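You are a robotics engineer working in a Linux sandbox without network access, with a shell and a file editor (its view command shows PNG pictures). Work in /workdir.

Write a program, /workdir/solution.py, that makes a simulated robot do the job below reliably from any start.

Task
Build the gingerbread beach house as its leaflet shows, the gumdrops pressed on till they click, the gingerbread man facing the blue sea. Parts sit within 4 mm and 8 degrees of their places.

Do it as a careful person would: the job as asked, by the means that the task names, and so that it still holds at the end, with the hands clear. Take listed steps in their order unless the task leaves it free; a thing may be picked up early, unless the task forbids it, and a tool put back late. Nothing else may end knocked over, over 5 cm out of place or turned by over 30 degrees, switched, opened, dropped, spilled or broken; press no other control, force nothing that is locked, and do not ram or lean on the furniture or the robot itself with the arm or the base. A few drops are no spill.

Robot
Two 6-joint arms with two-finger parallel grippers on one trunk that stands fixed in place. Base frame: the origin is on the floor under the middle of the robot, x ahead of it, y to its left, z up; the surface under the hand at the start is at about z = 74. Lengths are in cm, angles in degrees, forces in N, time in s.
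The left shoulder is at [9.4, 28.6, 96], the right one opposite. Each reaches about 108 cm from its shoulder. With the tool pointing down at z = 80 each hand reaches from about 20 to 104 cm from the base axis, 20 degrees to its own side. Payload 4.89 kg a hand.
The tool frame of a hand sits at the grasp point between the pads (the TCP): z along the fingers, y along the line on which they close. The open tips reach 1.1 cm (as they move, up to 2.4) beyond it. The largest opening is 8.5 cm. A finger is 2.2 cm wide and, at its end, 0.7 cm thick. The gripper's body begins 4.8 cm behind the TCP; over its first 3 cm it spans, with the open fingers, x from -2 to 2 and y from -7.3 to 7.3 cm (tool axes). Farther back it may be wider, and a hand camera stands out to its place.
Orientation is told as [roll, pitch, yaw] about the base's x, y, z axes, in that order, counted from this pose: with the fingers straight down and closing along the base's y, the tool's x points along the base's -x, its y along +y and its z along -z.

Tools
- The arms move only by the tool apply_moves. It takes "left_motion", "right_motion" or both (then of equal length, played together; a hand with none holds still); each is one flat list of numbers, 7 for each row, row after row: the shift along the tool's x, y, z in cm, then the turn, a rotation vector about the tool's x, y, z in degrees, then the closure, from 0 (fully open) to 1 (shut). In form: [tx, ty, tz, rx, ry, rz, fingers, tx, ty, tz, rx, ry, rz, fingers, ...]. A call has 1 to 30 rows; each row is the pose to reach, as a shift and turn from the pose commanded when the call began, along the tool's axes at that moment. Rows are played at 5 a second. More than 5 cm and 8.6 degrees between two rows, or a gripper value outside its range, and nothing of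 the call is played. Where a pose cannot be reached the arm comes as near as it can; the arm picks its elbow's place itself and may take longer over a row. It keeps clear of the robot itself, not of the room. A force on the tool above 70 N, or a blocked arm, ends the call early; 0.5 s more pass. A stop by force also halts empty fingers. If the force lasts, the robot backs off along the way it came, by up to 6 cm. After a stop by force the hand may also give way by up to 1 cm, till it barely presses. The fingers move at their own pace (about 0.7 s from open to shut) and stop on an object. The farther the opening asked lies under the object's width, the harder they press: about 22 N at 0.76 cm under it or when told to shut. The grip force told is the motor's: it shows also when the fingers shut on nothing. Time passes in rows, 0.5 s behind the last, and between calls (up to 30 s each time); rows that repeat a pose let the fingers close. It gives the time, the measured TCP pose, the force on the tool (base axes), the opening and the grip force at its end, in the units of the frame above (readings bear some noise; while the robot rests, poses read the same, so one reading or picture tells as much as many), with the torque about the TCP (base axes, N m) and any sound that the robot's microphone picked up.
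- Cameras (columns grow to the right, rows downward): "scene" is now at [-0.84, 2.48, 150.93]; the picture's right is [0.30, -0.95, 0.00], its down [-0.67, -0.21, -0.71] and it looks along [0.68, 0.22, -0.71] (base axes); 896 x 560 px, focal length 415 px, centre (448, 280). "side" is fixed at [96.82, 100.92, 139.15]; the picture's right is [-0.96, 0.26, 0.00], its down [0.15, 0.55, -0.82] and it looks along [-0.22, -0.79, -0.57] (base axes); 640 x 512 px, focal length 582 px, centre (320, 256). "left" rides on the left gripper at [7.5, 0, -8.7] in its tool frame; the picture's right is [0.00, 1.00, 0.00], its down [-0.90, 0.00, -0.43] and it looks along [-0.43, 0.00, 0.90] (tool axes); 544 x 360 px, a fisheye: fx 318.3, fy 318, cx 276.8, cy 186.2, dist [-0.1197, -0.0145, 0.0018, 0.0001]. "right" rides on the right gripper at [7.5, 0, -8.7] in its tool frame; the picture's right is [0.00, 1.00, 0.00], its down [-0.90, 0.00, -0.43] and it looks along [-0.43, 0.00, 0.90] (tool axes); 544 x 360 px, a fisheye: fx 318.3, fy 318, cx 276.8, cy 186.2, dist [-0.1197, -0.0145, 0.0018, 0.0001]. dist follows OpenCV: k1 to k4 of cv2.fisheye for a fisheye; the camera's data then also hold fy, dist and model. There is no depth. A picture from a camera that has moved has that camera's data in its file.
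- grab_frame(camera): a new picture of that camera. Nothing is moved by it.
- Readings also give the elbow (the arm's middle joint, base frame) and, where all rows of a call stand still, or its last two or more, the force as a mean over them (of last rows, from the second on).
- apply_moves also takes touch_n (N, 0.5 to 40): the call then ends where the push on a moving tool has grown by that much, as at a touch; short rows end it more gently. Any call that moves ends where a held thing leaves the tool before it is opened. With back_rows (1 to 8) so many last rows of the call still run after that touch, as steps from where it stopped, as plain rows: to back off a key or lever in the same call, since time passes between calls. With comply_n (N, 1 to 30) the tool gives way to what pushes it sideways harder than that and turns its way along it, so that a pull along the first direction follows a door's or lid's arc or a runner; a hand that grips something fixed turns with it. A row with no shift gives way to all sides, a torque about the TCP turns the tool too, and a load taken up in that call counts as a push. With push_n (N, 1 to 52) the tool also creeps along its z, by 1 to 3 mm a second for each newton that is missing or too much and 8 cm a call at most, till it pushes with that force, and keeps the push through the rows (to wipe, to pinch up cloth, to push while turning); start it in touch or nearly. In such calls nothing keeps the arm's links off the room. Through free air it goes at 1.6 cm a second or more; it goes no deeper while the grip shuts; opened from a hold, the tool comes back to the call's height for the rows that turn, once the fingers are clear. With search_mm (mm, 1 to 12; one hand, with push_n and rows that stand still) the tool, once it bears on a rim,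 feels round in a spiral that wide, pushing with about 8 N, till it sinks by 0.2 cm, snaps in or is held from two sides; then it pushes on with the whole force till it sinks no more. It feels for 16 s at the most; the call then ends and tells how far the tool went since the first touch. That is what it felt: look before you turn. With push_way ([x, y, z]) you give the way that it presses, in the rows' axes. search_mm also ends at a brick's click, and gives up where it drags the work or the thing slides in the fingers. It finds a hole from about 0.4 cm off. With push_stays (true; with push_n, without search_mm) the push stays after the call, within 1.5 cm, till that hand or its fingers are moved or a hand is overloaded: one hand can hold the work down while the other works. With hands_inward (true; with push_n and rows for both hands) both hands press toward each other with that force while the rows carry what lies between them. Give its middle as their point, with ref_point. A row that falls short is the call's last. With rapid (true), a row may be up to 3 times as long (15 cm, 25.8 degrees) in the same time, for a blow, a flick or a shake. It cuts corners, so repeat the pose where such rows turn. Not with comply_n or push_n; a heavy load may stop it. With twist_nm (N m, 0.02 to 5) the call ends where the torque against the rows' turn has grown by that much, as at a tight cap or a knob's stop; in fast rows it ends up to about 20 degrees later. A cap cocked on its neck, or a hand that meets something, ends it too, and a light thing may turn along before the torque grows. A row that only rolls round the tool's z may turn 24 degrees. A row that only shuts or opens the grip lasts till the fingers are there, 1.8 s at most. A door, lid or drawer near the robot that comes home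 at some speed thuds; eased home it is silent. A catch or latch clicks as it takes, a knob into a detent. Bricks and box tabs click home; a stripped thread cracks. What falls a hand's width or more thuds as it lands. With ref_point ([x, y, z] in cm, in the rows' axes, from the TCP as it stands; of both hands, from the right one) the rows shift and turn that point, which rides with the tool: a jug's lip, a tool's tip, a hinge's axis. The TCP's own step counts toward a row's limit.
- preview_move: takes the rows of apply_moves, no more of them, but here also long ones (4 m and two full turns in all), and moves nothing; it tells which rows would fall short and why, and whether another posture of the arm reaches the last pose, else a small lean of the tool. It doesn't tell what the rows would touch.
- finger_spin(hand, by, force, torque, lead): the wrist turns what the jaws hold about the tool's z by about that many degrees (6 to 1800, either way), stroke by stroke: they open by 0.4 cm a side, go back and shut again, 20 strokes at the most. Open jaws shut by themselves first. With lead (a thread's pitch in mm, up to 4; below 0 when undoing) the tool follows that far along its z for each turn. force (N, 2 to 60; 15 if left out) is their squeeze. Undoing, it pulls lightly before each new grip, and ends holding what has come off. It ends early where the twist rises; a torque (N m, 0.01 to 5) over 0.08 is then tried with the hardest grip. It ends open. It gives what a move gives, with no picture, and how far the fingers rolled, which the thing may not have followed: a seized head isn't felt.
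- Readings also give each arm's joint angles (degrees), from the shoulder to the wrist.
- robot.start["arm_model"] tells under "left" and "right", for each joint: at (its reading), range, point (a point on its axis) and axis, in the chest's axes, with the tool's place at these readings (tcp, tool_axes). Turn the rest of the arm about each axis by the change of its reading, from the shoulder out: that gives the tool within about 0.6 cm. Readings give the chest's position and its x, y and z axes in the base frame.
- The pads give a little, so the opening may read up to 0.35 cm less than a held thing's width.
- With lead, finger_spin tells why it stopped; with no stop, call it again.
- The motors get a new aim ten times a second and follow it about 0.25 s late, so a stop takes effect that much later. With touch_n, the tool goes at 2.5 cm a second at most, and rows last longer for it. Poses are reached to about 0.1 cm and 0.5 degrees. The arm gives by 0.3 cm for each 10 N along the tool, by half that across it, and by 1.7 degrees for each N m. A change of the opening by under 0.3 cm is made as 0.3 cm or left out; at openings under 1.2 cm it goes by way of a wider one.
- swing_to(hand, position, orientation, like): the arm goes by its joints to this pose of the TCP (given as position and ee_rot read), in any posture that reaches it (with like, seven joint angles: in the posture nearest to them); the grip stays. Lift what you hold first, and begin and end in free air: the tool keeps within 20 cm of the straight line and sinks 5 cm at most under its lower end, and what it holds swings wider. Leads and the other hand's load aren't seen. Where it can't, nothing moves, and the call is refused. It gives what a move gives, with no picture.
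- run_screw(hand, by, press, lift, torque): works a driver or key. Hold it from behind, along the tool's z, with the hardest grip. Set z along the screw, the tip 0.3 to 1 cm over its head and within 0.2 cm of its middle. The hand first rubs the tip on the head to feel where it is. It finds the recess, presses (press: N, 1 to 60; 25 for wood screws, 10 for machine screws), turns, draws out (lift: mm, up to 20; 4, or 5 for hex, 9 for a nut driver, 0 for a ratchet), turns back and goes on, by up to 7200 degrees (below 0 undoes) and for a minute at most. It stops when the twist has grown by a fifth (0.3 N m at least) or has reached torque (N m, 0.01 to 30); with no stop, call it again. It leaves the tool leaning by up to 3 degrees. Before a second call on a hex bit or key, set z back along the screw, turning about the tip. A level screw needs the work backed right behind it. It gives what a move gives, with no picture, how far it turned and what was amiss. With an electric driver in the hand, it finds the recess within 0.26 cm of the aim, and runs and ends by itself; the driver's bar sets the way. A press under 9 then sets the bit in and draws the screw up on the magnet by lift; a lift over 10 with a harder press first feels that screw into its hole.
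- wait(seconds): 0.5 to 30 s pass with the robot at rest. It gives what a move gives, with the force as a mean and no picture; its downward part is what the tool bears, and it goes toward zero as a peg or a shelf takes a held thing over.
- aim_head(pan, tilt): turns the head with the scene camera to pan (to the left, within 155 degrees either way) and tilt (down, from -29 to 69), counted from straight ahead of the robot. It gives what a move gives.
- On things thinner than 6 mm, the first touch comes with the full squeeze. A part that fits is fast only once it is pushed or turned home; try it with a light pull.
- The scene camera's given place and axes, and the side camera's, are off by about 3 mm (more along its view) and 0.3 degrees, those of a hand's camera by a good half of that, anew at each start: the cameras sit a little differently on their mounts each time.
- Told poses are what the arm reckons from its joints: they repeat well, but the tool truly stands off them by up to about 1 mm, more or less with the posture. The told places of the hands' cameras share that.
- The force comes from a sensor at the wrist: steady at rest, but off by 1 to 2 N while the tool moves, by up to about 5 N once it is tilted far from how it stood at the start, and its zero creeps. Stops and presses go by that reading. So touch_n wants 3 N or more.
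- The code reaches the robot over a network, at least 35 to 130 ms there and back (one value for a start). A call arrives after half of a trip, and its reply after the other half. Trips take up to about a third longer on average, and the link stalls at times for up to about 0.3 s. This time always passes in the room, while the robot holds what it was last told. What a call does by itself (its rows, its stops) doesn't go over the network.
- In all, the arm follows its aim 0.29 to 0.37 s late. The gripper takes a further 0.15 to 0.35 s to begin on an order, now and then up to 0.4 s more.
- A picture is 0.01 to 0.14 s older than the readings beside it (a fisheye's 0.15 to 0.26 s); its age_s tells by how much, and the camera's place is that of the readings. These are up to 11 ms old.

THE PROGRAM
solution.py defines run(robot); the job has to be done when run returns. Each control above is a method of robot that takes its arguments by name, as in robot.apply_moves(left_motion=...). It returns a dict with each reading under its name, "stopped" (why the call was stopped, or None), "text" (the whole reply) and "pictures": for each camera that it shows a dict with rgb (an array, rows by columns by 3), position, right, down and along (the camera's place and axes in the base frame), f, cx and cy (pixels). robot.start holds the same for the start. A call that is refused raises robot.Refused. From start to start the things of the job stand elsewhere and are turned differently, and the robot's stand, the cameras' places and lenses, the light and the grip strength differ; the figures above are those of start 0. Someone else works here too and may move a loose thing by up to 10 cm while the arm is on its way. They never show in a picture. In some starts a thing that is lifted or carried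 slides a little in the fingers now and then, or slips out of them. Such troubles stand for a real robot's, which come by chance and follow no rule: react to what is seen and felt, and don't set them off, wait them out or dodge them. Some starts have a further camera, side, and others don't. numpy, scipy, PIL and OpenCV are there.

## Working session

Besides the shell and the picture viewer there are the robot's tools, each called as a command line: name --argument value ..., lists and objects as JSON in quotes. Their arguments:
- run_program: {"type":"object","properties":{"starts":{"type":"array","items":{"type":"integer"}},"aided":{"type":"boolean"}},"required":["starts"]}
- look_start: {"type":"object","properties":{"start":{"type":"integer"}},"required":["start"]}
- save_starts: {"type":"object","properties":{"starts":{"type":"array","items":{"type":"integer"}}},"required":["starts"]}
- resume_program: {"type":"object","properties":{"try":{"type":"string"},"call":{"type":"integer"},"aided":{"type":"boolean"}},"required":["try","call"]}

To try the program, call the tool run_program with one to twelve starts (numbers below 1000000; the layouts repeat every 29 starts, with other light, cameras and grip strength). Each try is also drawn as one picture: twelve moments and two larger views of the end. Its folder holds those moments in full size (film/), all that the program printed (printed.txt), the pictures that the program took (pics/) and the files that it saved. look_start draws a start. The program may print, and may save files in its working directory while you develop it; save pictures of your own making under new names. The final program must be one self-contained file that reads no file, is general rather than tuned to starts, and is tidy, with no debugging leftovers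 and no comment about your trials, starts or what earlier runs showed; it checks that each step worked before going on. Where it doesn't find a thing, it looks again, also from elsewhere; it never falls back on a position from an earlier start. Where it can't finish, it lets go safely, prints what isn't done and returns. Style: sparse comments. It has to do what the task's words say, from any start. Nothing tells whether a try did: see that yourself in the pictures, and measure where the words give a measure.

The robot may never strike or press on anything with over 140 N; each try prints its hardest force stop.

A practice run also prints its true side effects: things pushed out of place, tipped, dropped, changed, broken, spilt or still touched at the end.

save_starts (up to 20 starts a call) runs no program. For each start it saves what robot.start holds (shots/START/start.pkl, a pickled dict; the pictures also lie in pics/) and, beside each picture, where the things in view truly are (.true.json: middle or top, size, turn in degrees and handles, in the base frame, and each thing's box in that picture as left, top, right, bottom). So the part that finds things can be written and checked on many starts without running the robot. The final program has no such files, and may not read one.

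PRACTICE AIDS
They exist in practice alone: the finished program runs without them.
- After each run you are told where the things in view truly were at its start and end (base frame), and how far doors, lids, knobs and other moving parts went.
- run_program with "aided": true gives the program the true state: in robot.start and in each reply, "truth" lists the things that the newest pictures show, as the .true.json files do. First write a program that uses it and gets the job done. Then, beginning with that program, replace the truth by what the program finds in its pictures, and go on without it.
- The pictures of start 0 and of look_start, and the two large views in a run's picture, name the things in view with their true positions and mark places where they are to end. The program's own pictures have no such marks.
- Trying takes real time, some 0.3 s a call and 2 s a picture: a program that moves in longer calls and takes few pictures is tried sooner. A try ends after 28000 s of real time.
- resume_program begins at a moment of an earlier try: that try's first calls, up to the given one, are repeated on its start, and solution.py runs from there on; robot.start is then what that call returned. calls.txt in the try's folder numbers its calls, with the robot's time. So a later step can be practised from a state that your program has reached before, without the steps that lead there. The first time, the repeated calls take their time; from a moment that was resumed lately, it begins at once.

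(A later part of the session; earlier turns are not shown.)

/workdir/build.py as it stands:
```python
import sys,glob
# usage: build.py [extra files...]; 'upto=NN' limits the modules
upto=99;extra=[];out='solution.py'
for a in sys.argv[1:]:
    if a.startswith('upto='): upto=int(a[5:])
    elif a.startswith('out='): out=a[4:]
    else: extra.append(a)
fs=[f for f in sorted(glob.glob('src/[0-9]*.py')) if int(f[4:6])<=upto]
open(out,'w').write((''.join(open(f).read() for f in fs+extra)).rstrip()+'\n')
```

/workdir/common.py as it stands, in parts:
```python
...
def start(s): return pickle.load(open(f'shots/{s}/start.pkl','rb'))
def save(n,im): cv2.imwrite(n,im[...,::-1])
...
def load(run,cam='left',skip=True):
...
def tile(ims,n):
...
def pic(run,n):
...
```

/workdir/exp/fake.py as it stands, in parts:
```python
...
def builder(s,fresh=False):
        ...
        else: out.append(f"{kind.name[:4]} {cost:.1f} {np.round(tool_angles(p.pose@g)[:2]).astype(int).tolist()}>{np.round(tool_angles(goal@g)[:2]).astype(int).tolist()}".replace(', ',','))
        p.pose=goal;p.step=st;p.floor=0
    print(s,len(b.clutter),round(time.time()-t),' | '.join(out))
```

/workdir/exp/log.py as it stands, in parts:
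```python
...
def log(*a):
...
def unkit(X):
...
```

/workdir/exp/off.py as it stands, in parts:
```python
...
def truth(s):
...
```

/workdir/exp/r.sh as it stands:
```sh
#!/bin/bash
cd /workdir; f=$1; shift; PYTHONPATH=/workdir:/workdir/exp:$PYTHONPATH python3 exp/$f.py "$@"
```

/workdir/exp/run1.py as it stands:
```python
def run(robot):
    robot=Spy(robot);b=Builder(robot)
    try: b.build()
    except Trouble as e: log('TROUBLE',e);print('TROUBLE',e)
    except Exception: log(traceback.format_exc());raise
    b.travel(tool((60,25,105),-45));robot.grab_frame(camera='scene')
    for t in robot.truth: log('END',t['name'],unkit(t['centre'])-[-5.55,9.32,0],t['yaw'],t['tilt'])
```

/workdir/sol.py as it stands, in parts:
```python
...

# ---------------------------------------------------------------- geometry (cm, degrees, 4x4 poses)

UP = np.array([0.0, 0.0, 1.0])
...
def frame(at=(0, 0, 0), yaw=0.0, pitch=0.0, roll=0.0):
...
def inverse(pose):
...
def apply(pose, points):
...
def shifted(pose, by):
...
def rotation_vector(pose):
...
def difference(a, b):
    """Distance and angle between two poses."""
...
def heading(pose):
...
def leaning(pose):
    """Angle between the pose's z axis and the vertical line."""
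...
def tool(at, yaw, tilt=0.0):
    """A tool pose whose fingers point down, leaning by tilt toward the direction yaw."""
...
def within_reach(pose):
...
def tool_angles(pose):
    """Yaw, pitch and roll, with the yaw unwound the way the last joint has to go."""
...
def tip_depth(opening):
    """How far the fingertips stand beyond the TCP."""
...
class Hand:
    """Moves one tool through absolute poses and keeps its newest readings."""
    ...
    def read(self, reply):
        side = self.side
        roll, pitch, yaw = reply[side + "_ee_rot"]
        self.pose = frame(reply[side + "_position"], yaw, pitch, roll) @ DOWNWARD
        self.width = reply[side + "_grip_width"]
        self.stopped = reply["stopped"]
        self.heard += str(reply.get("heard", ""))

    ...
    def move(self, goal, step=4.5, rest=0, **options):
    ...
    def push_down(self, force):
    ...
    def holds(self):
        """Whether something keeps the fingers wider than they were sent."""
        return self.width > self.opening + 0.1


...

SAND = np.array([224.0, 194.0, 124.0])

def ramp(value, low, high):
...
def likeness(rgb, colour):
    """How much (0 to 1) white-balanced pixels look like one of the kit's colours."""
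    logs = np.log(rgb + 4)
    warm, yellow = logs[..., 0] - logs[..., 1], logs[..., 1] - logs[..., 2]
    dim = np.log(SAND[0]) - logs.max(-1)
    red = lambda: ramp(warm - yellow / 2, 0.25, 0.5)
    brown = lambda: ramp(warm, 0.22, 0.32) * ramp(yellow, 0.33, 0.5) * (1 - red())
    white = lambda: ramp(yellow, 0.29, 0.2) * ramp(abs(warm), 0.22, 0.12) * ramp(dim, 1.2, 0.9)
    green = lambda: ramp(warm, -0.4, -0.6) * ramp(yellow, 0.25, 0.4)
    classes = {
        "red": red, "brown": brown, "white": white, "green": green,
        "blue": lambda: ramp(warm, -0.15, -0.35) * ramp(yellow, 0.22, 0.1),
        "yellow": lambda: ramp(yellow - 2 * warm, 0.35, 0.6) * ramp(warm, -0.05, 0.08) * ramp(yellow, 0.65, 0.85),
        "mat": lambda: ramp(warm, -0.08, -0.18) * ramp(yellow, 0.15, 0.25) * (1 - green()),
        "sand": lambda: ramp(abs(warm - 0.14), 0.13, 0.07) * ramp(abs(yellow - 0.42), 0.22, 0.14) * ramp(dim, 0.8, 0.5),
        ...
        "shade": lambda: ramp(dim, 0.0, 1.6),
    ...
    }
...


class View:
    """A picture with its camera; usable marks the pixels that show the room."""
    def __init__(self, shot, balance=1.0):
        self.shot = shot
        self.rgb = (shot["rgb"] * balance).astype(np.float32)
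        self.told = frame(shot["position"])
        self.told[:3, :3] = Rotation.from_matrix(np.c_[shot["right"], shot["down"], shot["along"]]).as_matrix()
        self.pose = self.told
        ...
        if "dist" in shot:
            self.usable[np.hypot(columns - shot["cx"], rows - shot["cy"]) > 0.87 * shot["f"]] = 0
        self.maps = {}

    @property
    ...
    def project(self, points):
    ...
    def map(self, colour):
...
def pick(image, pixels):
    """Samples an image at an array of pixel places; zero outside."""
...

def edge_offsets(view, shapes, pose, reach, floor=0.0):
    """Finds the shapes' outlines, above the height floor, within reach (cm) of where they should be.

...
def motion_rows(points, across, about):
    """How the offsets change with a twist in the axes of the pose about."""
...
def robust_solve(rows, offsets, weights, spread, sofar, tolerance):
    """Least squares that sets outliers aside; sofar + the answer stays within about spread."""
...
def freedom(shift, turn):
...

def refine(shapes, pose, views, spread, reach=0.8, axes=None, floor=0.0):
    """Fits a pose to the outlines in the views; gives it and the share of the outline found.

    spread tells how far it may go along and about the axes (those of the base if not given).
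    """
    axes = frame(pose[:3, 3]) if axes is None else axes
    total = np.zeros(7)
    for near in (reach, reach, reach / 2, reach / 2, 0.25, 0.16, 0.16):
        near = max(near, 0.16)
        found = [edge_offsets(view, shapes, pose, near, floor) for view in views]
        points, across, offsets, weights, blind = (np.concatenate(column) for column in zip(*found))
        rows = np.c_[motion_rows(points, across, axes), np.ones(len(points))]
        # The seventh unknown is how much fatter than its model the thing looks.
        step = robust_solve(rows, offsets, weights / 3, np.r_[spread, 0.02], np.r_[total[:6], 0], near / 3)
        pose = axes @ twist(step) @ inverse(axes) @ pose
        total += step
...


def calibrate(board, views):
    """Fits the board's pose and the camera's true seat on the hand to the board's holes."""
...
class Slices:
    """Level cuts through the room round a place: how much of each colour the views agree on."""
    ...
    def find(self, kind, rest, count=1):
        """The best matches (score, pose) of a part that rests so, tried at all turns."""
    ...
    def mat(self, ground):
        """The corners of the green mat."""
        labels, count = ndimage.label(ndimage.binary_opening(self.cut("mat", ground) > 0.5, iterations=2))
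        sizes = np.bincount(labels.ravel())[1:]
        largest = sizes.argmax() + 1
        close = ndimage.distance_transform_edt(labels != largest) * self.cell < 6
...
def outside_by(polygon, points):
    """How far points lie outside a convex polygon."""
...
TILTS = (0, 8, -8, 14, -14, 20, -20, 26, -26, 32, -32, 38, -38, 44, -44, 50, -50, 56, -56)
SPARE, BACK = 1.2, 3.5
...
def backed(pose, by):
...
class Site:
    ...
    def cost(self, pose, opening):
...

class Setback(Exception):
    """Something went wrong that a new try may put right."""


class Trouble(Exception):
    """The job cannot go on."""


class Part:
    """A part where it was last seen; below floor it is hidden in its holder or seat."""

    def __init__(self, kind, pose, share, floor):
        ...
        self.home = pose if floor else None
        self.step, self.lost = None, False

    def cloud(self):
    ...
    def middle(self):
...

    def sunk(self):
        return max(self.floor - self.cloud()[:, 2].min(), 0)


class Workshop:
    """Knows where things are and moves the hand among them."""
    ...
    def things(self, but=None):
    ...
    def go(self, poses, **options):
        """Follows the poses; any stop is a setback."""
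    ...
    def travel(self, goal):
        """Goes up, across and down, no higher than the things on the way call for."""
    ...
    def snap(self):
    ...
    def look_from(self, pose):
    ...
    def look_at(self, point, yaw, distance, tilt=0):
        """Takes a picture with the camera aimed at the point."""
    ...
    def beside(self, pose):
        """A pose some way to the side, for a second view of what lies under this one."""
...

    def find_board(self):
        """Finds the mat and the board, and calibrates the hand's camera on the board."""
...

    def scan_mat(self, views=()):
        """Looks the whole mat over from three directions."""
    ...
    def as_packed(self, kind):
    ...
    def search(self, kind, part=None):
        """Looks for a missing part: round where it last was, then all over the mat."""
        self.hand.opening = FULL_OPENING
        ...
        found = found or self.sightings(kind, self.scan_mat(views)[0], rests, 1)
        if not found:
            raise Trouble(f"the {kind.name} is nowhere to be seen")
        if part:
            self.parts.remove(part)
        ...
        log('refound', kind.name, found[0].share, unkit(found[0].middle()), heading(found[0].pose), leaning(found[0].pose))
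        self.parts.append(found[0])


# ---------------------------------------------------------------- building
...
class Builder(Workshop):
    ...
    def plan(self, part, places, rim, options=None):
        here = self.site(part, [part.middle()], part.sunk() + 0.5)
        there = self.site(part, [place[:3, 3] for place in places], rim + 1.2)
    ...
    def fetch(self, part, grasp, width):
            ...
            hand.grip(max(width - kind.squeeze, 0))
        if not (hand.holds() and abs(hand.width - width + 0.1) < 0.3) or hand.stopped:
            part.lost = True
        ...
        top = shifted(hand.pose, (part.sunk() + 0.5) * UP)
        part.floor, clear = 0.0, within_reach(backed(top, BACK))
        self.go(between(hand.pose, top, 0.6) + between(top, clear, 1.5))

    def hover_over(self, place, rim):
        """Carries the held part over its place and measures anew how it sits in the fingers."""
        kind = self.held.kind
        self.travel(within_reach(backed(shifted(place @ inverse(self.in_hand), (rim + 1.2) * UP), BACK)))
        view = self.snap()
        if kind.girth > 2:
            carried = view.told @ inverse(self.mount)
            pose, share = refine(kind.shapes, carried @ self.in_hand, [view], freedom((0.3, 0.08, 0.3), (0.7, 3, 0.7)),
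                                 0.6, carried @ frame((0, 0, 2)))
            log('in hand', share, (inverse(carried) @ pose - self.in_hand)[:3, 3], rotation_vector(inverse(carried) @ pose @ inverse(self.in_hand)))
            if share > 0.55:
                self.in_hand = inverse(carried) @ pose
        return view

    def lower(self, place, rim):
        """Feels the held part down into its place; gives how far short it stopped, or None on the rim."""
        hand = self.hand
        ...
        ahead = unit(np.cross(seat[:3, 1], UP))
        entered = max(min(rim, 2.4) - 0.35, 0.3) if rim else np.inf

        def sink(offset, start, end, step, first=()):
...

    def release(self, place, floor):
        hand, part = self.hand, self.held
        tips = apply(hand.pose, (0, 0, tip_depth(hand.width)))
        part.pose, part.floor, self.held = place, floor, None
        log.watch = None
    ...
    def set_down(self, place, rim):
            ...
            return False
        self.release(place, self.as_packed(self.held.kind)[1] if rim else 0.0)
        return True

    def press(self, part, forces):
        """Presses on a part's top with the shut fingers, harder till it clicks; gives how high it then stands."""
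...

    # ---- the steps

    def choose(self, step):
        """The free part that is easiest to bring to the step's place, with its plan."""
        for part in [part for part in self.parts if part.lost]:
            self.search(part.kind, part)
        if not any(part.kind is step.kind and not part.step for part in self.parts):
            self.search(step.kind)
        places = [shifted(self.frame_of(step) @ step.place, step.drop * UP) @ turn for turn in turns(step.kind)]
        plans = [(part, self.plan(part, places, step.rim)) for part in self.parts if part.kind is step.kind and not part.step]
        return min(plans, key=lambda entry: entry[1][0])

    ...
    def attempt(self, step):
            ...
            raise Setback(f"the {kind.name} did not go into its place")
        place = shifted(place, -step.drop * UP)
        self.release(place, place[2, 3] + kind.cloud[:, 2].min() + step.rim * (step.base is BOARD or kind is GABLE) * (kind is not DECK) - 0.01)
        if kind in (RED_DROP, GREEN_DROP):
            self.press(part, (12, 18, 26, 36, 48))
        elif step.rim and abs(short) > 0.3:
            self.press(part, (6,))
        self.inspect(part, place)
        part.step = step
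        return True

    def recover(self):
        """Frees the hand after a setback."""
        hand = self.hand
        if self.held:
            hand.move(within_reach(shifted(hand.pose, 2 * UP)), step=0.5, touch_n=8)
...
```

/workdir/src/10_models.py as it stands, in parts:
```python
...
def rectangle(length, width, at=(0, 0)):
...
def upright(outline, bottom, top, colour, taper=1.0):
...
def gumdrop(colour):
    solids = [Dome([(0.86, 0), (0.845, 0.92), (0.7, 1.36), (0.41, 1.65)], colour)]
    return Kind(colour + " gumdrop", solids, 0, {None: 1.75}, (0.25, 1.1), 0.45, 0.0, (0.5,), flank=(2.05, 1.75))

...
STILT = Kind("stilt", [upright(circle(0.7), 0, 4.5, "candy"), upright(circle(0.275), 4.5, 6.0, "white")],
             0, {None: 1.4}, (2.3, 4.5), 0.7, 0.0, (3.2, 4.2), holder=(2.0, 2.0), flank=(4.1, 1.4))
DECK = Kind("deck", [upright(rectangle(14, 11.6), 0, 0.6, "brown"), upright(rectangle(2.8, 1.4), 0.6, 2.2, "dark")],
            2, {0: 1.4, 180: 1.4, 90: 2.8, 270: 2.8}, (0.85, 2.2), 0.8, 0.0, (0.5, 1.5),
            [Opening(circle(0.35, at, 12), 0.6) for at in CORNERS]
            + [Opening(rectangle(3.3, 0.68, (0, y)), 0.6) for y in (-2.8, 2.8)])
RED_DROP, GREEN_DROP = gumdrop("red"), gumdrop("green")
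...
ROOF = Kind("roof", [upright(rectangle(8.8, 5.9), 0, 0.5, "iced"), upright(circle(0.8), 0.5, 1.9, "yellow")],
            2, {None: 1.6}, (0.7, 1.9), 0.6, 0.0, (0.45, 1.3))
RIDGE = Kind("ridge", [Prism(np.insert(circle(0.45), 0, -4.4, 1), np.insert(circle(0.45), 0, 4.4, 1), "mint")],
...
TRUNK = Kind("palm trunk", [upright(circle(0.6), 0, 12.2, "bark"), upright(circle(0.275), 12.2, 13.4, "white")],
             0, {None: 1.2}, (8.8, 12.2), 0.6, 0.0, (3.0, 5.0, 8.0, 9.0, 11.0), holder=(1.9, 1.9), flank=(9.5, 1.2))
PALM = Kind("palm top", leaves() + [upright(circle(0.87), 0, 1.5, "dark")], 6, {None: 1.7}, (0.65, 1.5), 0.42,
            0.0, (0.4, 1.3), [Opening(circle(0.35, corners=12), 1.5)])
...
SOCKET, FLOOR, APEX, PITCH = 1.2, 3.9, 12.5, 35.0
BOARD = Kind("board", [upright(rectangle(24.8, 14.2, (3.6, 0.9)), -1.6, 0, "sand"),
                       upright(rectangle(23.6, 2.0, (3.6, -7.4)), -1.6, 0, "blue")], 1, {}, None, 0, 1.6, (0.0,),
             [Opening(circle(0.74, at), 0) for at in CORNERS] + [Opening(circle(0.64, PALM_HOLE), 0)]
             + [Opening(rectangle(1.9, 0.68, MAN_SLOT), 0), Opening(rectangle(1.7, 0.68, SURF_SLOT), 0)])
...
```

resume_program --try "012_start148" --call 137 --aided true

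```text
start 148: the program ran to its end; ended at 371 s after 67 calls; force stops 0; side effects: gb deck is still touched; picture: runs/014_start148/film.png
truly, at the start (base frame, cm): candy stilt middle [59.9, 22.8, 77.9], turned -135.0 degrees; candy stilt middle [56.5, 19.4, 77.9], turned -135.0 degrees; candy stilt middle [53.1, 16.1, 77.9], turned -135.0 degrees; candy stilt middle [49.7, 12.7, 77.9], turned -135.0 degrees; gingerbread deck middle [106.3, 36.5, 76.0], turned -135.0 degrees; gingerbread gable middle [100.5, 44.5, 79.8], turned -135.0 degrees; gingerbread wall middle [94.0, 51.0, 77.6], turned -135.0 degrees; gingerbread roof middle [81.9, 40.3, 75.8], turned -135.0 degrees; gingerbread gable middle [97.2, 47.7, 79.8], turned -135.0 degrees; gingerbread wall middle [90.7, 54.2, 77.6], turned -135.0 degrees; gingerbread roof middle [75.4, 33.8, 75.8], turned -135.0 degrees; ridge candy middle [87.1, 45.5, 76.2], turned -135.0 degrees; palm trunk middle [61.3, 3.0, 81.6], turned -135.0 degrees; palm top middle [68.0, 9.8, 75.6], turned -135.0 degrees; cookie surfboard middle [62.6, 15.9, 78.6], turned -135.0 degrees; gingerbread man middle [56.4, 9.8, 78.3], turned -135.0 degrees
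truly, at the end (base frame, cm): candy stilt middle [83.3, 21.5, 78.3], turned -123.0 degrees; candy stilt middle [91.3, 29.6, 78.3], turned -135.0 degrees; gingerbread deck middle [90.5, 22.4, 83.3], turned -134.0 degrees; gingerbread gable middle [100.5, 44.5, 79.8], turned -135.0 degrees; gingerbread wall middle [94.0, 51.0, 77.6], turned -135.0 degrees; gingerbread roof middle [81.9, 40.3, 75.8], turned -135.0 degrees; gingerbread gable middle [97.2, 47.7, 79.8], turned -135.0 degrees; gingerbread wall middle [90.7, 54.2, 77.6], turned -135.0 degrees; gingerbread roof middle [75.4, 33.8, 75.8], turned -135.0 degrees; ridge candy middle [87.1, 45.5, 76.2], turned -135.0 degrees; palm trunk middle [61.3, 3.0, 81.6], turned -135.0 degrees; palm top middle [68.0, 9.8, 75.6], turned -135.0 degrees; cookie surfboard middle [62.6, 15.9, 78.6], turned -135.0 degrees; gingerbread man middle [56.4, 9.8, 78.3], turned -135.0 degrees; red gumdrop middle [67.2, 35.4, 75.7], turned -122.0 degrees; red gumdrop middle [72.0, 2.4, 75.7], turned 167.0 degrees
```

```bash
cd /workdir && grep -E "^offset|^short|^after|^\[" runs/014_start148/log.txt | tr '\n' ' ' | sed 's/offset/\noffset/g'; echo; sed -n 1,16p runs/014_start148/log.txt | cut -c1-130
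```

```text
offset 0 0 short -0.03 [90.5,22.3,80.9] after [0.03,0.01,0.0] 0 
offset 0.1 0 short 0.08 [90.5,22.2,80.8] after [0.03,0.01,0.0] 0 
offset 0.2 0 short 1.5 [90.4,22.2,82.3] after [0.11,-0.06,0.0] 0 
offset 0.3 0 short 1.61 [90.2,22.0,82.4] after [0.46,0.01,1.6] 0 
offset 0 0.1 short 1.56 [90.5,22.2,82.4] after [-0.04,-0.06,0.0] 0 
offset 0 0.2 short 1.53 [90.7,22.2,82.4] after [-0.04,-0.06,0.0] 0 
offset 0 -0.2 short 1.58 [90.4,22.4,82.3] after [-0.04,-0.06,0.0] 0 
offset 0 -0.3 short 1.58 [90.4,22.6,82.3] after [0.03,0.01,0.0] 0 [5.69,-4.51,78.3] 0 [-5.69,-4.58,78.3] 0 [5.69,4.54,78.3] 0 [-5.76,4.54,78.3] 0 
  #1 t252/4 3  [-25.91,10.52,78.56] F [-1.6,0.0,2.0] w 1.51 13.9   held [-0.89,0.03,2.56] y0 t0
  #2 t253/7 5  [-25.96,10.54,88.56] F [-1.4,-0.1,0.4] w 1.51 13.1   held [-0.92,0.0,2.53] y0 t1
  #3 t256/10 7  [-4.72,9.31,88.56] F [-2.0,-0.1,0.7] w 1.51 13.6   held [-0.95,0.02,2.51] y0 t1
offset 0 0
  #4 t258/12 7  [-4.76,9.31,85.78] F [-1.4,0.1,1.0] w 1.51 12.8   held [-0.94,0.09,2.54] y0 t1
  #5 t261/22 14 t4 [-4.7,9.29,83.41] F [-1.9,-0.2,2.7] w 1.51 13.0 TOUCH14  held [-0.91,0.04,2.48] y0 t0
short -0.03 [90.5,22.3,80.9]
  #6 t263/26 3  [-4.72,9.27,83.36] F [-1.4,0.0,1.7] w 1.87 0.3   held [-0.94,0.06,2.51] y0 t0
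  #7 t264/27 3  [-4.72,9.27,83.36] F [-1.4,-0.2,1.7] w 1.87 0.0   held [-0.94,0.06,2.51] y0 t0
after [0.03,0.01,0.0] 0
  #8 t266/28 3  [-4.72,9.27,83.36] F [-1.4,-0.2,1.6] w 2.57 0.0   held [-0.94,0.06,2.51] y0 t0
  #9 t267/29 3 t5 [-4.77,9.33,83.48] F [-1.5,-0.1,1.4] w 2.57 0.1   held [-1.06,0.0,2.57] y0 t0
  #10 t269/33 3  [-4.77,9.33,83.51] F [-1.6,-0.1,1.8] w 1.51 15.4   held [-1.07,0.0,2.6] y0 t0
  #11 t271/37 8  [-4.67,9.24,85.99] F [-1.6,-0.2,0.6] w 1.51 15.5   held [-1.06,0.0,2.59] y0 t0
offset 0.1 0
  #12 t272/38 2  [-4.65,9.33,85.86] F [-1.7,0.0,0.9] w 1.51 15.9   held [-1.05,0.0,2.55] y0 t0
```

```bash
cd /workdir && grep -E "^board \[" runs/012_start1*/log.txt | cut -c10-; python3 - <<'EOF'
import common as cm,cv2,numpy as np
r='runs/012_start150'
ims=[cv2.resize(cm.pic(r,n)['rgb'],(544,360)) for n in (1,2,4,6,10,14)]
cm.save('v/a.png',cm.tile(ims,3))
EOF
```

```text
start145/log.txt:board [90.5,22.24,76.52] -135.0 [0.16,-0.05,-0.03] 1.0
start146/log.txt:board [90.53,22.37,76.37] -135.0 [-0.03,-0.09,-0.22] 1.0
start147/log.txt:board [90.5,22.36,76.48] -135.08 [0.01,-0.01,-0.12] 1.0
start148/log.txt:board [90.48,22.34,76.49] -134.84 [0.28,0.0,0.16] 0.99
start149/log.txt:board [90.51,22.41,76.5] -135.04 [-0.03,-0.07,0.06] 1.0
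start150/log.txt:board [79.51,33.59,75.59] 44.63 [0.05,0.12,0.1] 0.09
start151/log.txt:board [90.55,29.4,76.46] -135.13 [0.22,0.07,0.09] 1.0
start152/log.txt:board [90.47,22.16,76.53] -135.32 [0.17,-0.11,0.14] 1.0
```

View /workdir/v/a.png

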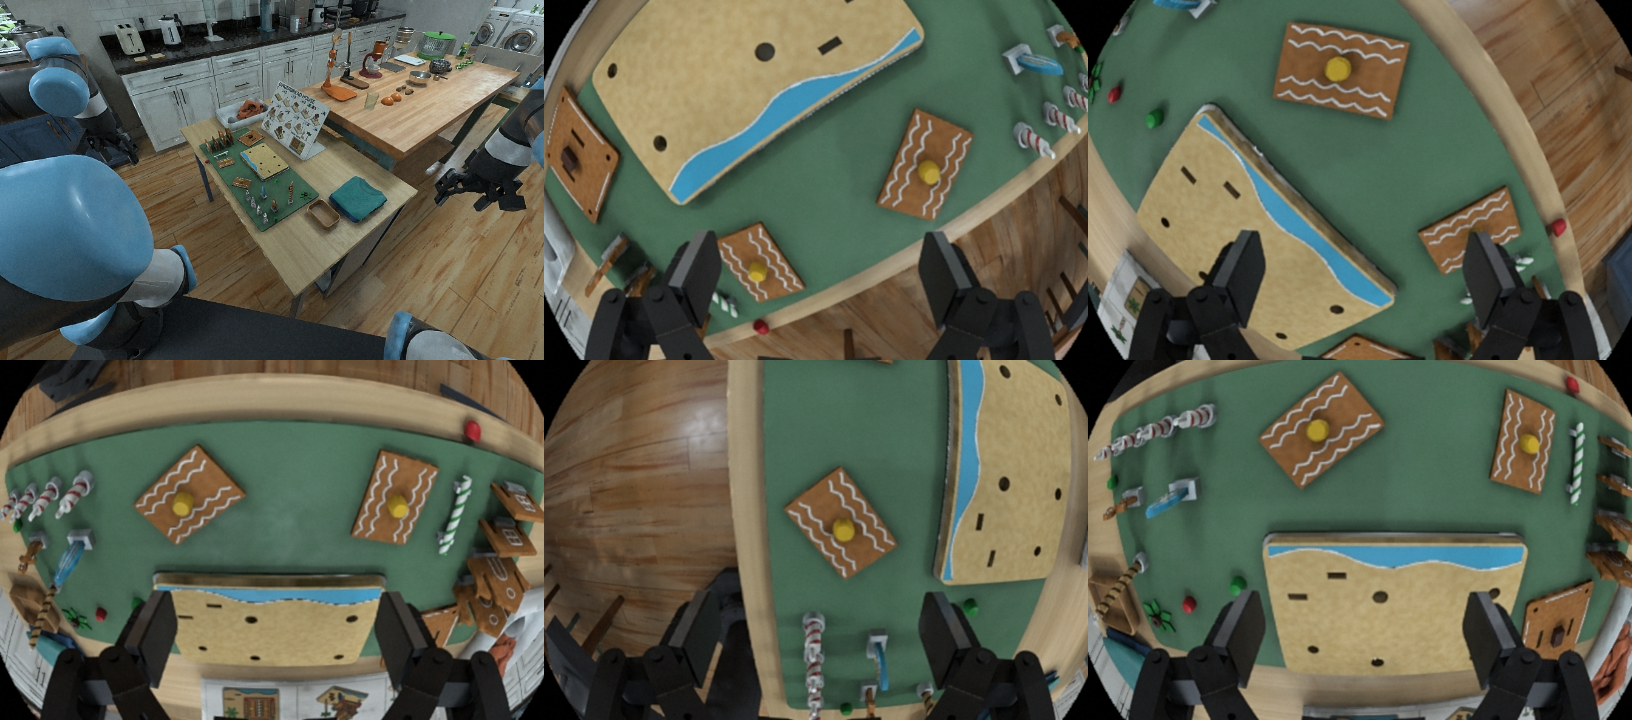

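```bash
cd /workdir && cat > exp/t10.py <<'EOF'
from off import *
def shift(s):
    T=[t for t in truth(s) if 'trunk' in t['name'] or 'surf' in t['name']];t=T[0]
    return np.array(t['centre'])*[1,1,0]-([61.3,3.0,0] if 'trunk' in t['name'] else [62.6,15.9,0])
def true_board(s): return frame(np.array([90.5,22.35,76.5])+shift(s),-135)
def cols(v,B):
    out=[]
    for pts in ([(x,y,0) for x in range(-4,10) for y in range(-3,4)],[(x,-7.6,0) for x in range(-6,12)],[(x,y,-1.6) for x in range(-10,20,2) for y in (-13,-14,-25)]):
        c=np.median(pick(v.rgb,v.project(apply(B,pts)))[:,0],0);l=np.log(c+4);out+=[l[0]-l[1],l[1]-l[2],l.max()]
    return out
if __name__=='__main__':
    print({s:shift(s)[:2].round().tolist() for s in range(29) if np.linalg.norm(shift(s))>1})
    R=[]
    for r in sorted(glob.glob('runs/009_*')+glob.glob('runs/012_*')):
        s=int(r.split('start')[1]);R.append(cols(View(cm.pic(r,1)),true_board(s)));print(s,np.round(R[-1],2))
    R=np.array([cols(View(cm.start(s)['pictures']['scene']),true_board(s)) for s in range(31)]);print(np.percentile(R,[0,10,50,90,100],0).round(2))
    R=[]
    for r in sorted(glob.glob('runs/009_*')+glob.glob('runs/012_*')+glob.glob('runs/008_*')):
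        s=int(r.split('start')[1]);R.append(np.median([cols(View(p),true_board(s)) for p in load(r)[:24]],0) if '008' not in r else np.median([cols(View(p),true_board(s)) for p in load(r)[-7:]],0))
    R=np.array(R);print(np.percentile(R,[0,10,50,90,100],0).round(2));print(np.percentile(R[:,6:]-R[:,:3],[0,10,50,90,100],0).round(2))
EOF
exp/r.sh t10
```

```text
{6: [0.0, 7.0]}
119 [ 0.11  0.41  5.26  0.07  0.21  5.19 -0.31  0.34  4.65]
123 [ 0.17  0.46  5.12 -0.18 -0.    4.87 -0.26  0.37  4.44]
125 [ 0.13  0.44  5.19  0.1   0.38  5.18 -0.33  0.33  4.57]
127 [ 0.17  0.39  5.32  0.15  0.15  5.28 -0.27  0.29  4.68]
145 [ 0.17  0.47  5.22  0.16  0.46  5.18 -0.27  0.36  4.55]
146 [ 0.11  0.41  5.25 -0.62 -0.08  5.13 -0.29  0.29  4.64]
147 [ 0.22  0.49  5.26  0.15  0.41  5.21 -0.21  0.39  4.56]
148 [ 0.18  0.46  5.3  -0.01 -0.    5.05 -0.23  0.34  4.62]
149 [ 0.14  0.49  5.29  0.13  0.48  5.27 -0.31  0.39  4.68]
150 [ 0.05  0.34  5.06 -0.01  0.07  4.99 -0.42  0.21  4.55]
151 [ 0.16  0.45  5.21  0.14  0.43  5.17 -0.28  0.35  4.54]
152 [ 0.13  0.45  5.14 -0.05 -0.02  4.95 -0.28  0.35  4.48]
[[ 0.07  0.35  4.97 -0.79 -0.14  4.95 -0.37  0.24  4.3 ]
 [ 0.09  0.4   5.14 -0.59 -0.08  5.04 -0.35  0.3   4.57]
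 [ 0.15  0.44  5.23  0.07  0.21  5.14 -0.29  0.33  4.68]
 [ 0.18  0.49  5.36  0.13  0.42  5.29 -0.25  0.37  4.78]
 [ 0.19  0.51  5.46  0.16  0.47  5.41 -0.24  0.4   4.81]]
[[ 0.09  0.33  5.11  0.07  0.27  4.97 -0.35  0.21  4.5 ]
 [ 0.09  0.36  5.13  0.08  0.29  5.09 -0.33  0.28  4.56]
 [ 0.14  0.45  5.35  0.11  0.38  5.3  -0.27  0.33  4.75]
 [ 0.17  0.48  5.46  0.16  0.41  5.41 -0.24  0.36  4.88]
 [ 0.19  0.49  5.5   0.17  0.44  5.43 -0.23  0.39  4.95]]
[[-0.46 -0.13 -0.71]
 [-0.43 -0.12 -0.68]
 [-0.41 -0.11 -0.59]
 [-0.39 -0.09 -0.54]
 [-0.39 -0.07 -0.47]]
```

```bash
cd /workdir && python3 - <<'EOF'
import re
def sub(f,a,b,n=1):
    s=open(f).read();assert s.count(a)>=1,(f,a);open(f,'w').write(s.replace(a,b) if n==0 else s.replace(a,b,n))
M='src/10_models.py'
sub(M,'upright(rectangle(2.8, 1.4), 0.6, 2.2, "dark")','upright(rectangle(2.8, 1.6), 0.6, 2.2, "dark")')
sub(M,'{0: 1.4, 180: 1.4, 90: 2.8, 270: 2.8}, (0.85, 2.2), 0.8,','{0: 1.6, 180: 1.6, 90: 2.8, 270: 2.8}, (0.85, 2.2), 0.35,')
sub(M,'0, {None: 1.4}, (2.3, 4.5), 0.7,','0, {None: 1.4}, (2.3, 4.5), 0.55,')
sub(M,'2, {None: 1.6}, (0.7, 1.9), 0.6,','2, {None: 1.6}, (0.7, 1.9), 0.36,')
sub(M,'(8.8, 12.2), 0.6,','(8.8, 12.2), 0.42,')
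sub(M,'(0.65, 1.5), 0.42,','(0.65, 1.5), 0.35,')
sub(M,'(0.25, 1.1), 0.45,','(0.25, 1.1), 0.42,')
H='src/20_motion.py'
sub(H,'''        self.width = reply[side + "_grip_width"]
''','''        self.width, self.squeeze = reply[side + "_grip_width"], reply[side + "_finger_force"]
''')
sub(H,'''        """Whether something keeps the fingers wider than they were sent."""
        return self.width > self.opening + 0.1''','''        return self.squeeze > 2 and self.width > max(self.opening, 0.25)''')
V='src/30_vision.py'
sub(V,'SAND = np.array([224.0, 194.0, 124.0])','SAND, MAT_GREEN = np.array([224.0, 194.0, 124.0]), np.array([90.0, 121.0, 86.0])')
sub(V,'ramp(yellow, 0.15, 0.25) * (1 - green())','ramp(yellow, 0.1, 0.2) * (1 - green())')
sub(V,'''        self.rgb = (shot["rgb"] * balance).astype(np.float32)
        self.told''','''        self.rgb, self.maps = (shot["rgb"] * balance).astype(np.float32), {}
        self.told''')
sub(V,'''> 0.87 * shot["f"]] = 0
        self.maps = {}
''','''> 0.87 * shot["f"]] = 0
''')
sub(V,'''def edge_offsets(''','''def balance_on(views, colour, samples):
    """White-balances the views so that the sampled pixels take the colour; gives the factors."""
    if not len(samples):
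        raise Trouble("the mat with the kit is not in sight")
    factors = colour / np.median(samples, axis=0)
    for view in views:
        view.rgb, view.maps = (view.rgb * factors).astype(np.float32), {}
    return factors


def balance_on_mat(views):
    return balance_on(views, MAT_GREEN, np.concatenate([view.rgb[view.map("mat") * view.usable > 0.5] for view in views]))


def edge_offsets(''')
sub(V,'''def refine(shapes, pose, views, spread, reach=0.8, axes=None, floor=0.0):
    """Fits a pose to the outlines in the views; gives it and the share of the outline found.

    spread tells how far it may go along and about the axes (those of the base if not given).
    """
    axes = frame(pose[:3, 3]) if axes is None else axes
    total = np.zeros(7)
    for near in (reach, reach, reach / 2, reach / 2, 0.25, 0.16, 0.16):
        near = max(near, 0.16)
        found = [edge_offsets(view, shapes, pose, near, floor) for view in views]
        points, across, offsets, weights, blind = (np.concatenate(column) for column in zip(*found))
        rows = np.c_[motion_rows(points, across, axes), np.ones(len(points))]
        # The seventh unknown is how much fatter than its model the thing looks.
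        step = robust_solve(rows, offsets, weights / 3, np.r_[spread, 0.02], np.r_[total[:6], 0], near / 3)
''','''def refine(shapes, pose, views, spread, reach=0.8, axes=None, floor=0.0, squash=0.0):
    """Fits a pose to the outlines in the views; gives it and the share of the outline found.

    spread tells how far it may go along and about the axes (those of the base if not given);
    squash is by what share a grip may have narrowed the thing along their y.
    """
    axes = frame(pose[:3, 3]) if axes is None else axes
    total = np.zeros(8)
    for near in (reach, reach, reach / 2, reach / 2, 0.25, 0.16, 0.16):
        near = max(near, 0.16)
        narrowed = axes @ np.diag([1, 1 - squash + total[6], 1, 1]) @ inverse(axes) @ pose
        found = [edge_offsets(view, shapes, narrowed, near, floor) for view in views]
        points, across, offsets, weights, blind = (np.concatenate(column) for column in zip(*found))
        stretch = apply(inverse(axes), points)[:, 1] * (across @ axes[:3, 1])
        # The last unknown is how much fatter than its model the thing looks.
        rows = np.c_[motion_rows(points, across, axes), stretch, np.ones(len(points))]
        step = robust_solve(rows, offsets, weights / 3, np.r_[spread, squash + 1e-6, 0.02], np.r_[total[:7], 0], near / 3)
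''')
sub(V,'''        sizes = np.bincount(labels.ravel())[1:]
''','''        if not count:
            raise Trouble("the mat with the kit is not in sight")
        sizes = np.bincount(labels.ravel())[1:]
''')
T='src/50_task.py';G='src/00_geom.py'
sub(T,'''class Setback(Exception):
    """Something went wrong that a new try may put right."""


class Trouble(Exception):
    """The job cannot go on."""


''','')
sub(G,'''# ---------------------------------------------------------------- geometry''','''
class Setback(Exception):
    """Something went wrong that a new try may put right."""


class Trouble(Exception):
    """The job cannot go on."""


# ---------------------------------------------------------------- geometry''')
sub(T,'''    """A part where it was last seen; below floor it is hidden in its holder or seat."""
''','''    """A part where it was last seen; below floor it is hidden, and it comes free when lifted by sunk."""
''')
sub(T,'''        self.step, self.lost = None, False
''','''        self.sunk = max(floor - self.cloud()[:, 2].min(), 0)
        self.step, self.lost = None, False
''')
sub(T,'''
    def sunk(self):
        return max(self.floor - self.cloud()[:, 2].min(), 0)
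''','')
s=open(T).read();a=s.index('    def find_board');b=s.index('    def scan_mat')
s=s[:a]+'''    def spot_board(self, slices):
        slices.free[outside_by(self.mat, slices.points) > 0] = 0
        matches = slices.find(BOARD, frame((0, 0, self.ground + BOARD.stand)))
        if not matches:
            raise Setback("the board is not in sight")
        return matches[0][1]

    def glance(self):
        """Finds the mat and the board roughly, with the head's camera."""
        view = View(self.robot.grab_frame(camera="scene")["pictures"]["scene"])
        balance_on_mat([view])
        slices = Slices([view], frame((75, 20, 0)), 100, 120, 0.5)
        self.mat = slices.mat(self.ground)
        return self.spot_board(slices)

    def find_board(self):
        """Finds the board and calibrates the hand's camera on it; gives the views taken."""
        Hand(self.robot, "right").move(tool((40, -40, 110), 0))
        self.travel(tool((40, 55, 110), 0))
        board = self.glance()
        for _ in range(3):
            aimed = board
            views = [self.look_at(apply(aimed, (3.6, -0.8, 0)), yaw, distance, tilt) for yaw, distance, tilt in (
                (100, 24, 0), (55, 23, -10), (5, 23, 0), (-45, 22, -15), (-45, 27, 15), (-100, 23, 0), (-150, 24, -10))]
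            self.balance *= balance_on_mat(views)
            board = self.spot_board(Slices(views, aimed, 64, 64))
            sand = apply(board, np.insert(np.mgrid[-3:3:0.5, -3:3:0.5].reshape(2, -1).T, 2, 0, 1))
            self.balance *= balance_on(views, SAND, np.concatenate([pick(view.rgb, view.project(sand))[:, 0] for view in views]))
            board = refine(BOARD.openings, board, views, freedom(1.5, (0, 0, 5)), 1.2)[0]
            board, fix, share = calibrate(board, views)
            log('board', board[:3, 3], heading(board), fix[:3, 3], share, difference(aimed, board))
            if share > 0.8 and difference(aimed, board)[0] < 5:
                self.board, self.fix, self.ground = board, fix, board[2, 3] - BOARD.stand
                self.fixed = [apply(board, BOARD.cloud)]
                return views
        raise Trouble("the board was not found")

'''+s[b:]
open(T,'w').write(s)
sub(T,'raise Setback("the board is not in sight")','raise Trouble("the board is not in sight")')
sub(T,'''        if not found:
            raise Trouble(f"the {kind.name} is nowhere to be seen")
        if part:''','''        if not found:
            return False
        if part:''')
sub(T,'''        self.parts.append(found[0])
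''','''        self.parts.append(found[0])
        return True
''')
sub(T,'"""Looks for a missing part: round where it last was, then all over the mat."""','"""Looks for a missing part round where it last was, then all over the mat; tells whether it is found."""')
B='src/60_build.py'
sub(B,'part.sunk()','part.sunk',0)
sub(B,'abs(hand.width - width + 0.1) < 0.3','abs(hand.width - width + 0.08) < 0.3')
sub(B,'part.floor, clear = 0.0, within_reach(backed(top, BACK))','part.floor, part.sunk, clear = 0.0, 0.0, within_reach(backed(top, BACK))')
s=open(B).read();a=s.index('    def hover_over');b=s.index('    def lower')
s=s[:a]+'''    def hover_over(self, place, rim):
        """Carries the held part over its place; a flat one is measured anew in the fingers."""
        kind = self.held.kind
        self.travel(within_reach(backed(shifted(place @ inverse(self.in_hand), (rim + 1.2) * UP), BACK)))
        view = self.snap()
        if kind.girth > 2:
            carried = view.told @ inverse(self.mount)
            pose, share = refine(kind.shapes, carried @ self.in_hand, [view], freedom((0.3, 0.08, 0.3), (0.7, 3, 0.7)),
                                 0.6, carried @ frame((0, 0, 2)), squash=0.03)
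            slid, turned = difference(carried @ self.in_hand, pose)
            log('in hand', share, (inverse(carried) @ pose - self.in_hand)[:3, 3], rotation_vector(inverse(carried) @ pose @ inverse(self.in_hand)))
            if share > 0.6 and (slid > 0.25 or turned > 2):
                self.in_hand = inverse(carried) @ pose
        return view

'''+s[b:]
a=s.index('    def press');b=s.index('    # ---- the steps')
s=s[:a]+'''    def press(self, part, high, forces):
        """Presses on a part's top with the shut fingers, harder till it clicks; gives how high it then stands."""
        hand = self.hand
        top, rise = apply(part.pose, (0, 0, part.kind.top)), max(high, 0.5) + 1.2
        site = self.site(part, [top], rise)
        poses = [tool(top, yaw, tilt) @ frame((0, 0, -tip_depth(0))) for yaw in range(-180, 180, 15) for tilt in TILTS[:7]]
        goal = min(poses, key=lambda pose: site.cost(pose, 0.0) + np.linalg.norm(tool_angles(pose) - tool_angles(hand.pose)) / 90)
        hand.opening = 0.0
        self.travel(shifted(goal, rise * UP))
        touched = not hand.move(shifted(goal, -0.5 * UP), step=0.25, rest=1, touch_n=4)
        for force in forces:
            if touched and "snap" not in hand.heard:
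                hand.push_down(force)
        high = hand.pose[2, 3] - goal[2, 3]
        log('pressed', high, hand.heard)
        self.go([within_reach(shifted(hand.pose, up * UP)) for up in (0.5, 1.2, 2.5)])
        hand.opening = 3.5
        self.go([within_reach(shifted(hand.pose, 1.5 * UP))] * 4)
        return high

    def fit_placed(self, part, views):
        """Fits a part near where it was left; tells whether it is seen there."""
        kind = part.kind
        pose, share = refine(kind.shapes, part.pose, views, freedom(0.4, (3, 3, 3 if kind.symmetry else 0)), 0.5,
                             frame(part.middle()), part.floor)
        log('placed', share, (apply(pose, kind.middle) - part.middle()) @ self.board[:3, :3], rotation_vector(pose @ inverse(part.pose)) @ self.board[:3, :3])
        return pose, share

    def inspect(self, part, place, views):
        """Checks that a part sits in its place, from more sides where the views leave doubt."""
        kind = part.kind
        for more in (2, 0):
            pose, part.share = self.fit_placed(part, views)
            off = np.linalg.norm(apply(pose, kind.middle) - apply(place, kind.middle))
            fits = off < 0.4 and difference(place, pose)[1] < 7
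            if part.share > 0.6:
                part.pose = pose
            if fits and part.share > 0.45:
                return
            yaw = tool_angles(self.hand.pose)[0]
            views = views + [self.look_at(part.middle(), (yaw + turn + 180) % 360 - 180, 22) for turn in (70, -70)[:more]]
        part.lost = part.share <= 0.6
        if not part.lost or self.search(kind, part):
            raise Setback(f"the {kind.name} does not sit in its place")
        part.lost = False
        print(f"The {kind.name} cannot be made out in its place, nor anywhere else.")

'''+s[b:]
a=s.index('    def choose');b=s.index('        places = [shifted(self.frame_of')
s=s[:a]+'''    def choose(self, step):
        """The free part that is easiest to bring to the step's place, with its plan."""
        missing = [(part.kind, part) for part in self.parts if part.lost]
        if not any(part.kind is step.kind and not part.step for part in self.parts):
            missing.append((step.kind, None))
        for kind, part in missing:
            if not self.search(kind, part):
                raise Trouble(f"the {kind.name} is nowhere to be seen")
'''+s[b:]
a=s.index('        place = shifted(place, -step.drop');b=s.index('    def recover')
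s=s[:a]+'''        place = shifted(place, -step.drop * UP)
        self.release(place, self.board[2, 3] + FLOOR * (step.base is DECK) - 0.01, step.rim)
        if kind in (RED_DROP, GREEN_DROP):
            short = self.press(part, short, (12, 18, 26, 36, 48))
        elif step.rim and short > 0.3:
            short = self.press(part, short, (6,))
        if step.rim and short > 0.4:
            part.pose = shifted(place, short * UP)
        if "snap" not in self.hand.heard or kind not in (RED_DROP, GREEN_DROP):
            self.inspect(part, place, [self.snap(), self.look_from(self.beside(self.hand.pose))])
        part.step = step
        return True

'''+s[b:]
open(B,'w').write(s)
sub(B,'def release(self, place, floor):','def release(self, place, floor, sunk):')
sub(B,'part.pose, part.floor, self.held = place, floor, None','part.pose, part.floor, part.sunk, self.held = place, floor, sunk, None')
sub(B,'self.as_packed(self.held.kind)[1] if rim else 0.0)','self.as_packed(self.held.kind)[1] if rim else 0.0, rim)')
sub(B,'''        entered = max(min(rim, 2.4) - 0.35, 0.3) if rim else np.inf
''','''        # The grip narrows the deck, so that it may drop over its pins only when let go.
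        entered = max(min(rim, 2.4) - 0.35, 0.3) if rim and self.held.kind is not DECK else np.inf
''')
EOF
sed -i 's/p.pose=goal;p.step=st;p.floor=0/p.pose=goal;p.step=st/' exp/fake.py
python3 build.py out=sol.py && cat > exp/t11.py <<'EOF'
from t10 import *
import sol as S
class R:
    def __init__(s,p): s.p=p
    def grab_frame(s,camera): return {'pictures':{'scene':s.p}}
out=[]
for s,p in [(int(r.split('start')[1]),cm.pic(r,1)) for r in sorted(glob.glob('runs/009_*')+glob.glob('runs/012_*'))]+[(s,cm.start(s)['pictures']['scene']) for s in range(31)]:
    w=S.Workshop.__new__(S.Workshop);w.robot=R(p);w.ground=74.9
    try: d=difference(w.glance(),true_board(s));out.append(f'{s}:{d[0]:.1f}/{d[1]:.0f}')
    except Exception as e: out.append(f'{s}:{e}')
print(' '.join(out))
EOF
exp/r.sh t11; awk '/^STEP palm top/{f=1} /^STEP ginger/{f=0} f' runs/012_start149/log.txt | tail -16 | cut -c1-140
```

```text
119:1.6/5 123:0.8/0 125:1.5/0 127:1.5/5 145:1.9/5 146:1.3/0 147:1.9/5 148:0.8/5 149:1.9/5 150:1.3/5 151:1.8/5 152:1.0/5 0:1.3/5 1:1.7/5 2:1.9/5 3:1.9/5 4:1.2/0 5:1.2/5 6:1.4/5 7:1.5/5 8:1.5/5 9:0.8/0 10:1.2/0 11:2.1/5 12:1.2/5 13:0.5/0 14:0.7/0 15:1.6/5 16:1.2/0 17:1.9/0 18:1.5/5 19:1.9/5 20:1.5/5 21:1.9/5 22:1.3/5 23:0.6/5 24:1.7/5 25:2.4/5 26:1.0/5 27:1.3/0 28:0.7/0 29:0.8/5 30:1.7/5
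  #445 t776/1162 7 t6 [6.96,11.79,93.37] F [0.1,-0.1,0.2] w 1.63 9.0   held [0.04,-0.02,2.37] y105 t2
  #446 t777/1163 4 t4 [7.09,11.83,92.46] F [0.3,0.1,-0.1] w 1.63 9.3   held [0.08,-0.01,2.36] y105 t2
  #447 t780/1168 11 t4 [6.97,11.76,90.55] F [-0.2,-0.5,0.4] w 1.63 9.1   held [0.01,-0.02,2.35] y107 t0
short (0, 0) -0.4 [0.01,0.05]
  #448 t782/1172 3  [6.96,11.74,90.54] F [0.1,-0.2,0.4] w 3.0 0.0   
  #449 t784/1173 6  [6.97,11.85,94.42] F [0.2,-0.2,-0.3] w 3.0 0.1   
  #450 t786/1175 3  [6.94,11.87,92.9] F [0.2,-0.3,-0.4] w 0.0 16.8   
  #451 t788/1179 8 t4 [6.94,11.9,91.26] F [0.1,0.1,0.7] w 0.0 11.5 TOUCH8  
  #452 t790/1185 5 p6 [6.92,11.82,91.02] F [0.2,0.0,3.4] w 0.0 11.1   
pressed -0.39 
  #453 t792/1190 6  [6.89,11.82,94.78] F [0.0,0.1,-0.5] w 3.48 0.1   
  #454 pic left 121
  #455 t794/1192 5  [-0.8,9.77,96.77] F [0.1,0.0,0.0] w 3.48 0.1   
  #456 pic left 122
placed 0.71 [0.03,-0.06,0.09] [-0.4,0.02,1.89]
```

```bash
cd /workdir && python3 build.py exp/log.py exp/run1.py && cat > exp/sum.sh <<'EOF'
#!/bin/bash
# one line per step
grep -E "^STEP|^short|^placed|^pressed|^in hand|^relook|^board again|SETBACK|TROUBLE|^refound|Error" $1/log.txt | awk '/^STEP/{printf "\n%s %s:",substr($2,1,6),substr($3,1,5);next} /^short/{n=split($0,a," ");printf " s%s",a[n-1];next} /^relook/{printf " R%s/%s/%s",$2,$3,$4;next} /^board again/{next} /^placed/{printf " P%s%s",$2,$3;next} /^pressed/{printf " p%s%s",$2,$3;next} /^in hand/{printf " H%s%s%s",$3,$4,$5;next} {printf " | %s",$0}';echo
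EOF
chmod +x exp/sum.sh; cat > exp/t12.py <<'EOF'
from fake import *
b=builder(124)
for p in b.parts:
    if 'gum' in p.kind.name: print(p.kind.name,unkit(p.middle()).round(1),p.middle().round(1),round(leaning(p.pose)),round(p.share,2))
print(unkit(np.c_[b.mat,np.zeros(4)]).round(1))
import matplotlib;matplotlib.use('Agg');import matplotlib.pyplot as plt
X=unkit(b.things());C=unkit(b.clutter);plt.figure(figsize=(12,8));plt.scatter(C[:,0],C[:,1],c=C[:,2],s=8);plt.scatter(X[:,0],X[:,1],c='k',s=1);plt.axis('equal');plt.savefig('v/a.png')
EOF
exp/r.sh t12
```

```text
red gumdrop [13.8  7.1 75.8] [75.2 10.2 75.8] 0 0.9
red gumdrop [26.5 -2.5 75.8] [59.5  8.  75.8] 0 0.73
green gumdrop [13.9 -4.6 75.8] [66.9 18.4 75.8] 0 0.83
green gumdrop [ 12.5 -18.4  74.9] [58.2 29.2 74.9] 90 0.85
[[ 33.  -16.7   0. ]
 [ 32.9  17.    0. ]
 [-36.6  16.9   0. ]
 [-36.5 -16.8   0. ]]Traceback (most recent call last):
  File "/workdir/exp/t12.py", line 6, in <module>
    import matplotlib;matplotlib.use('Agg');import matplotlib.pyplot as plt
    ^^^^^^^^^^^^^^^^^
ModuleNotFoundError: No module named 'matplotlib'
```

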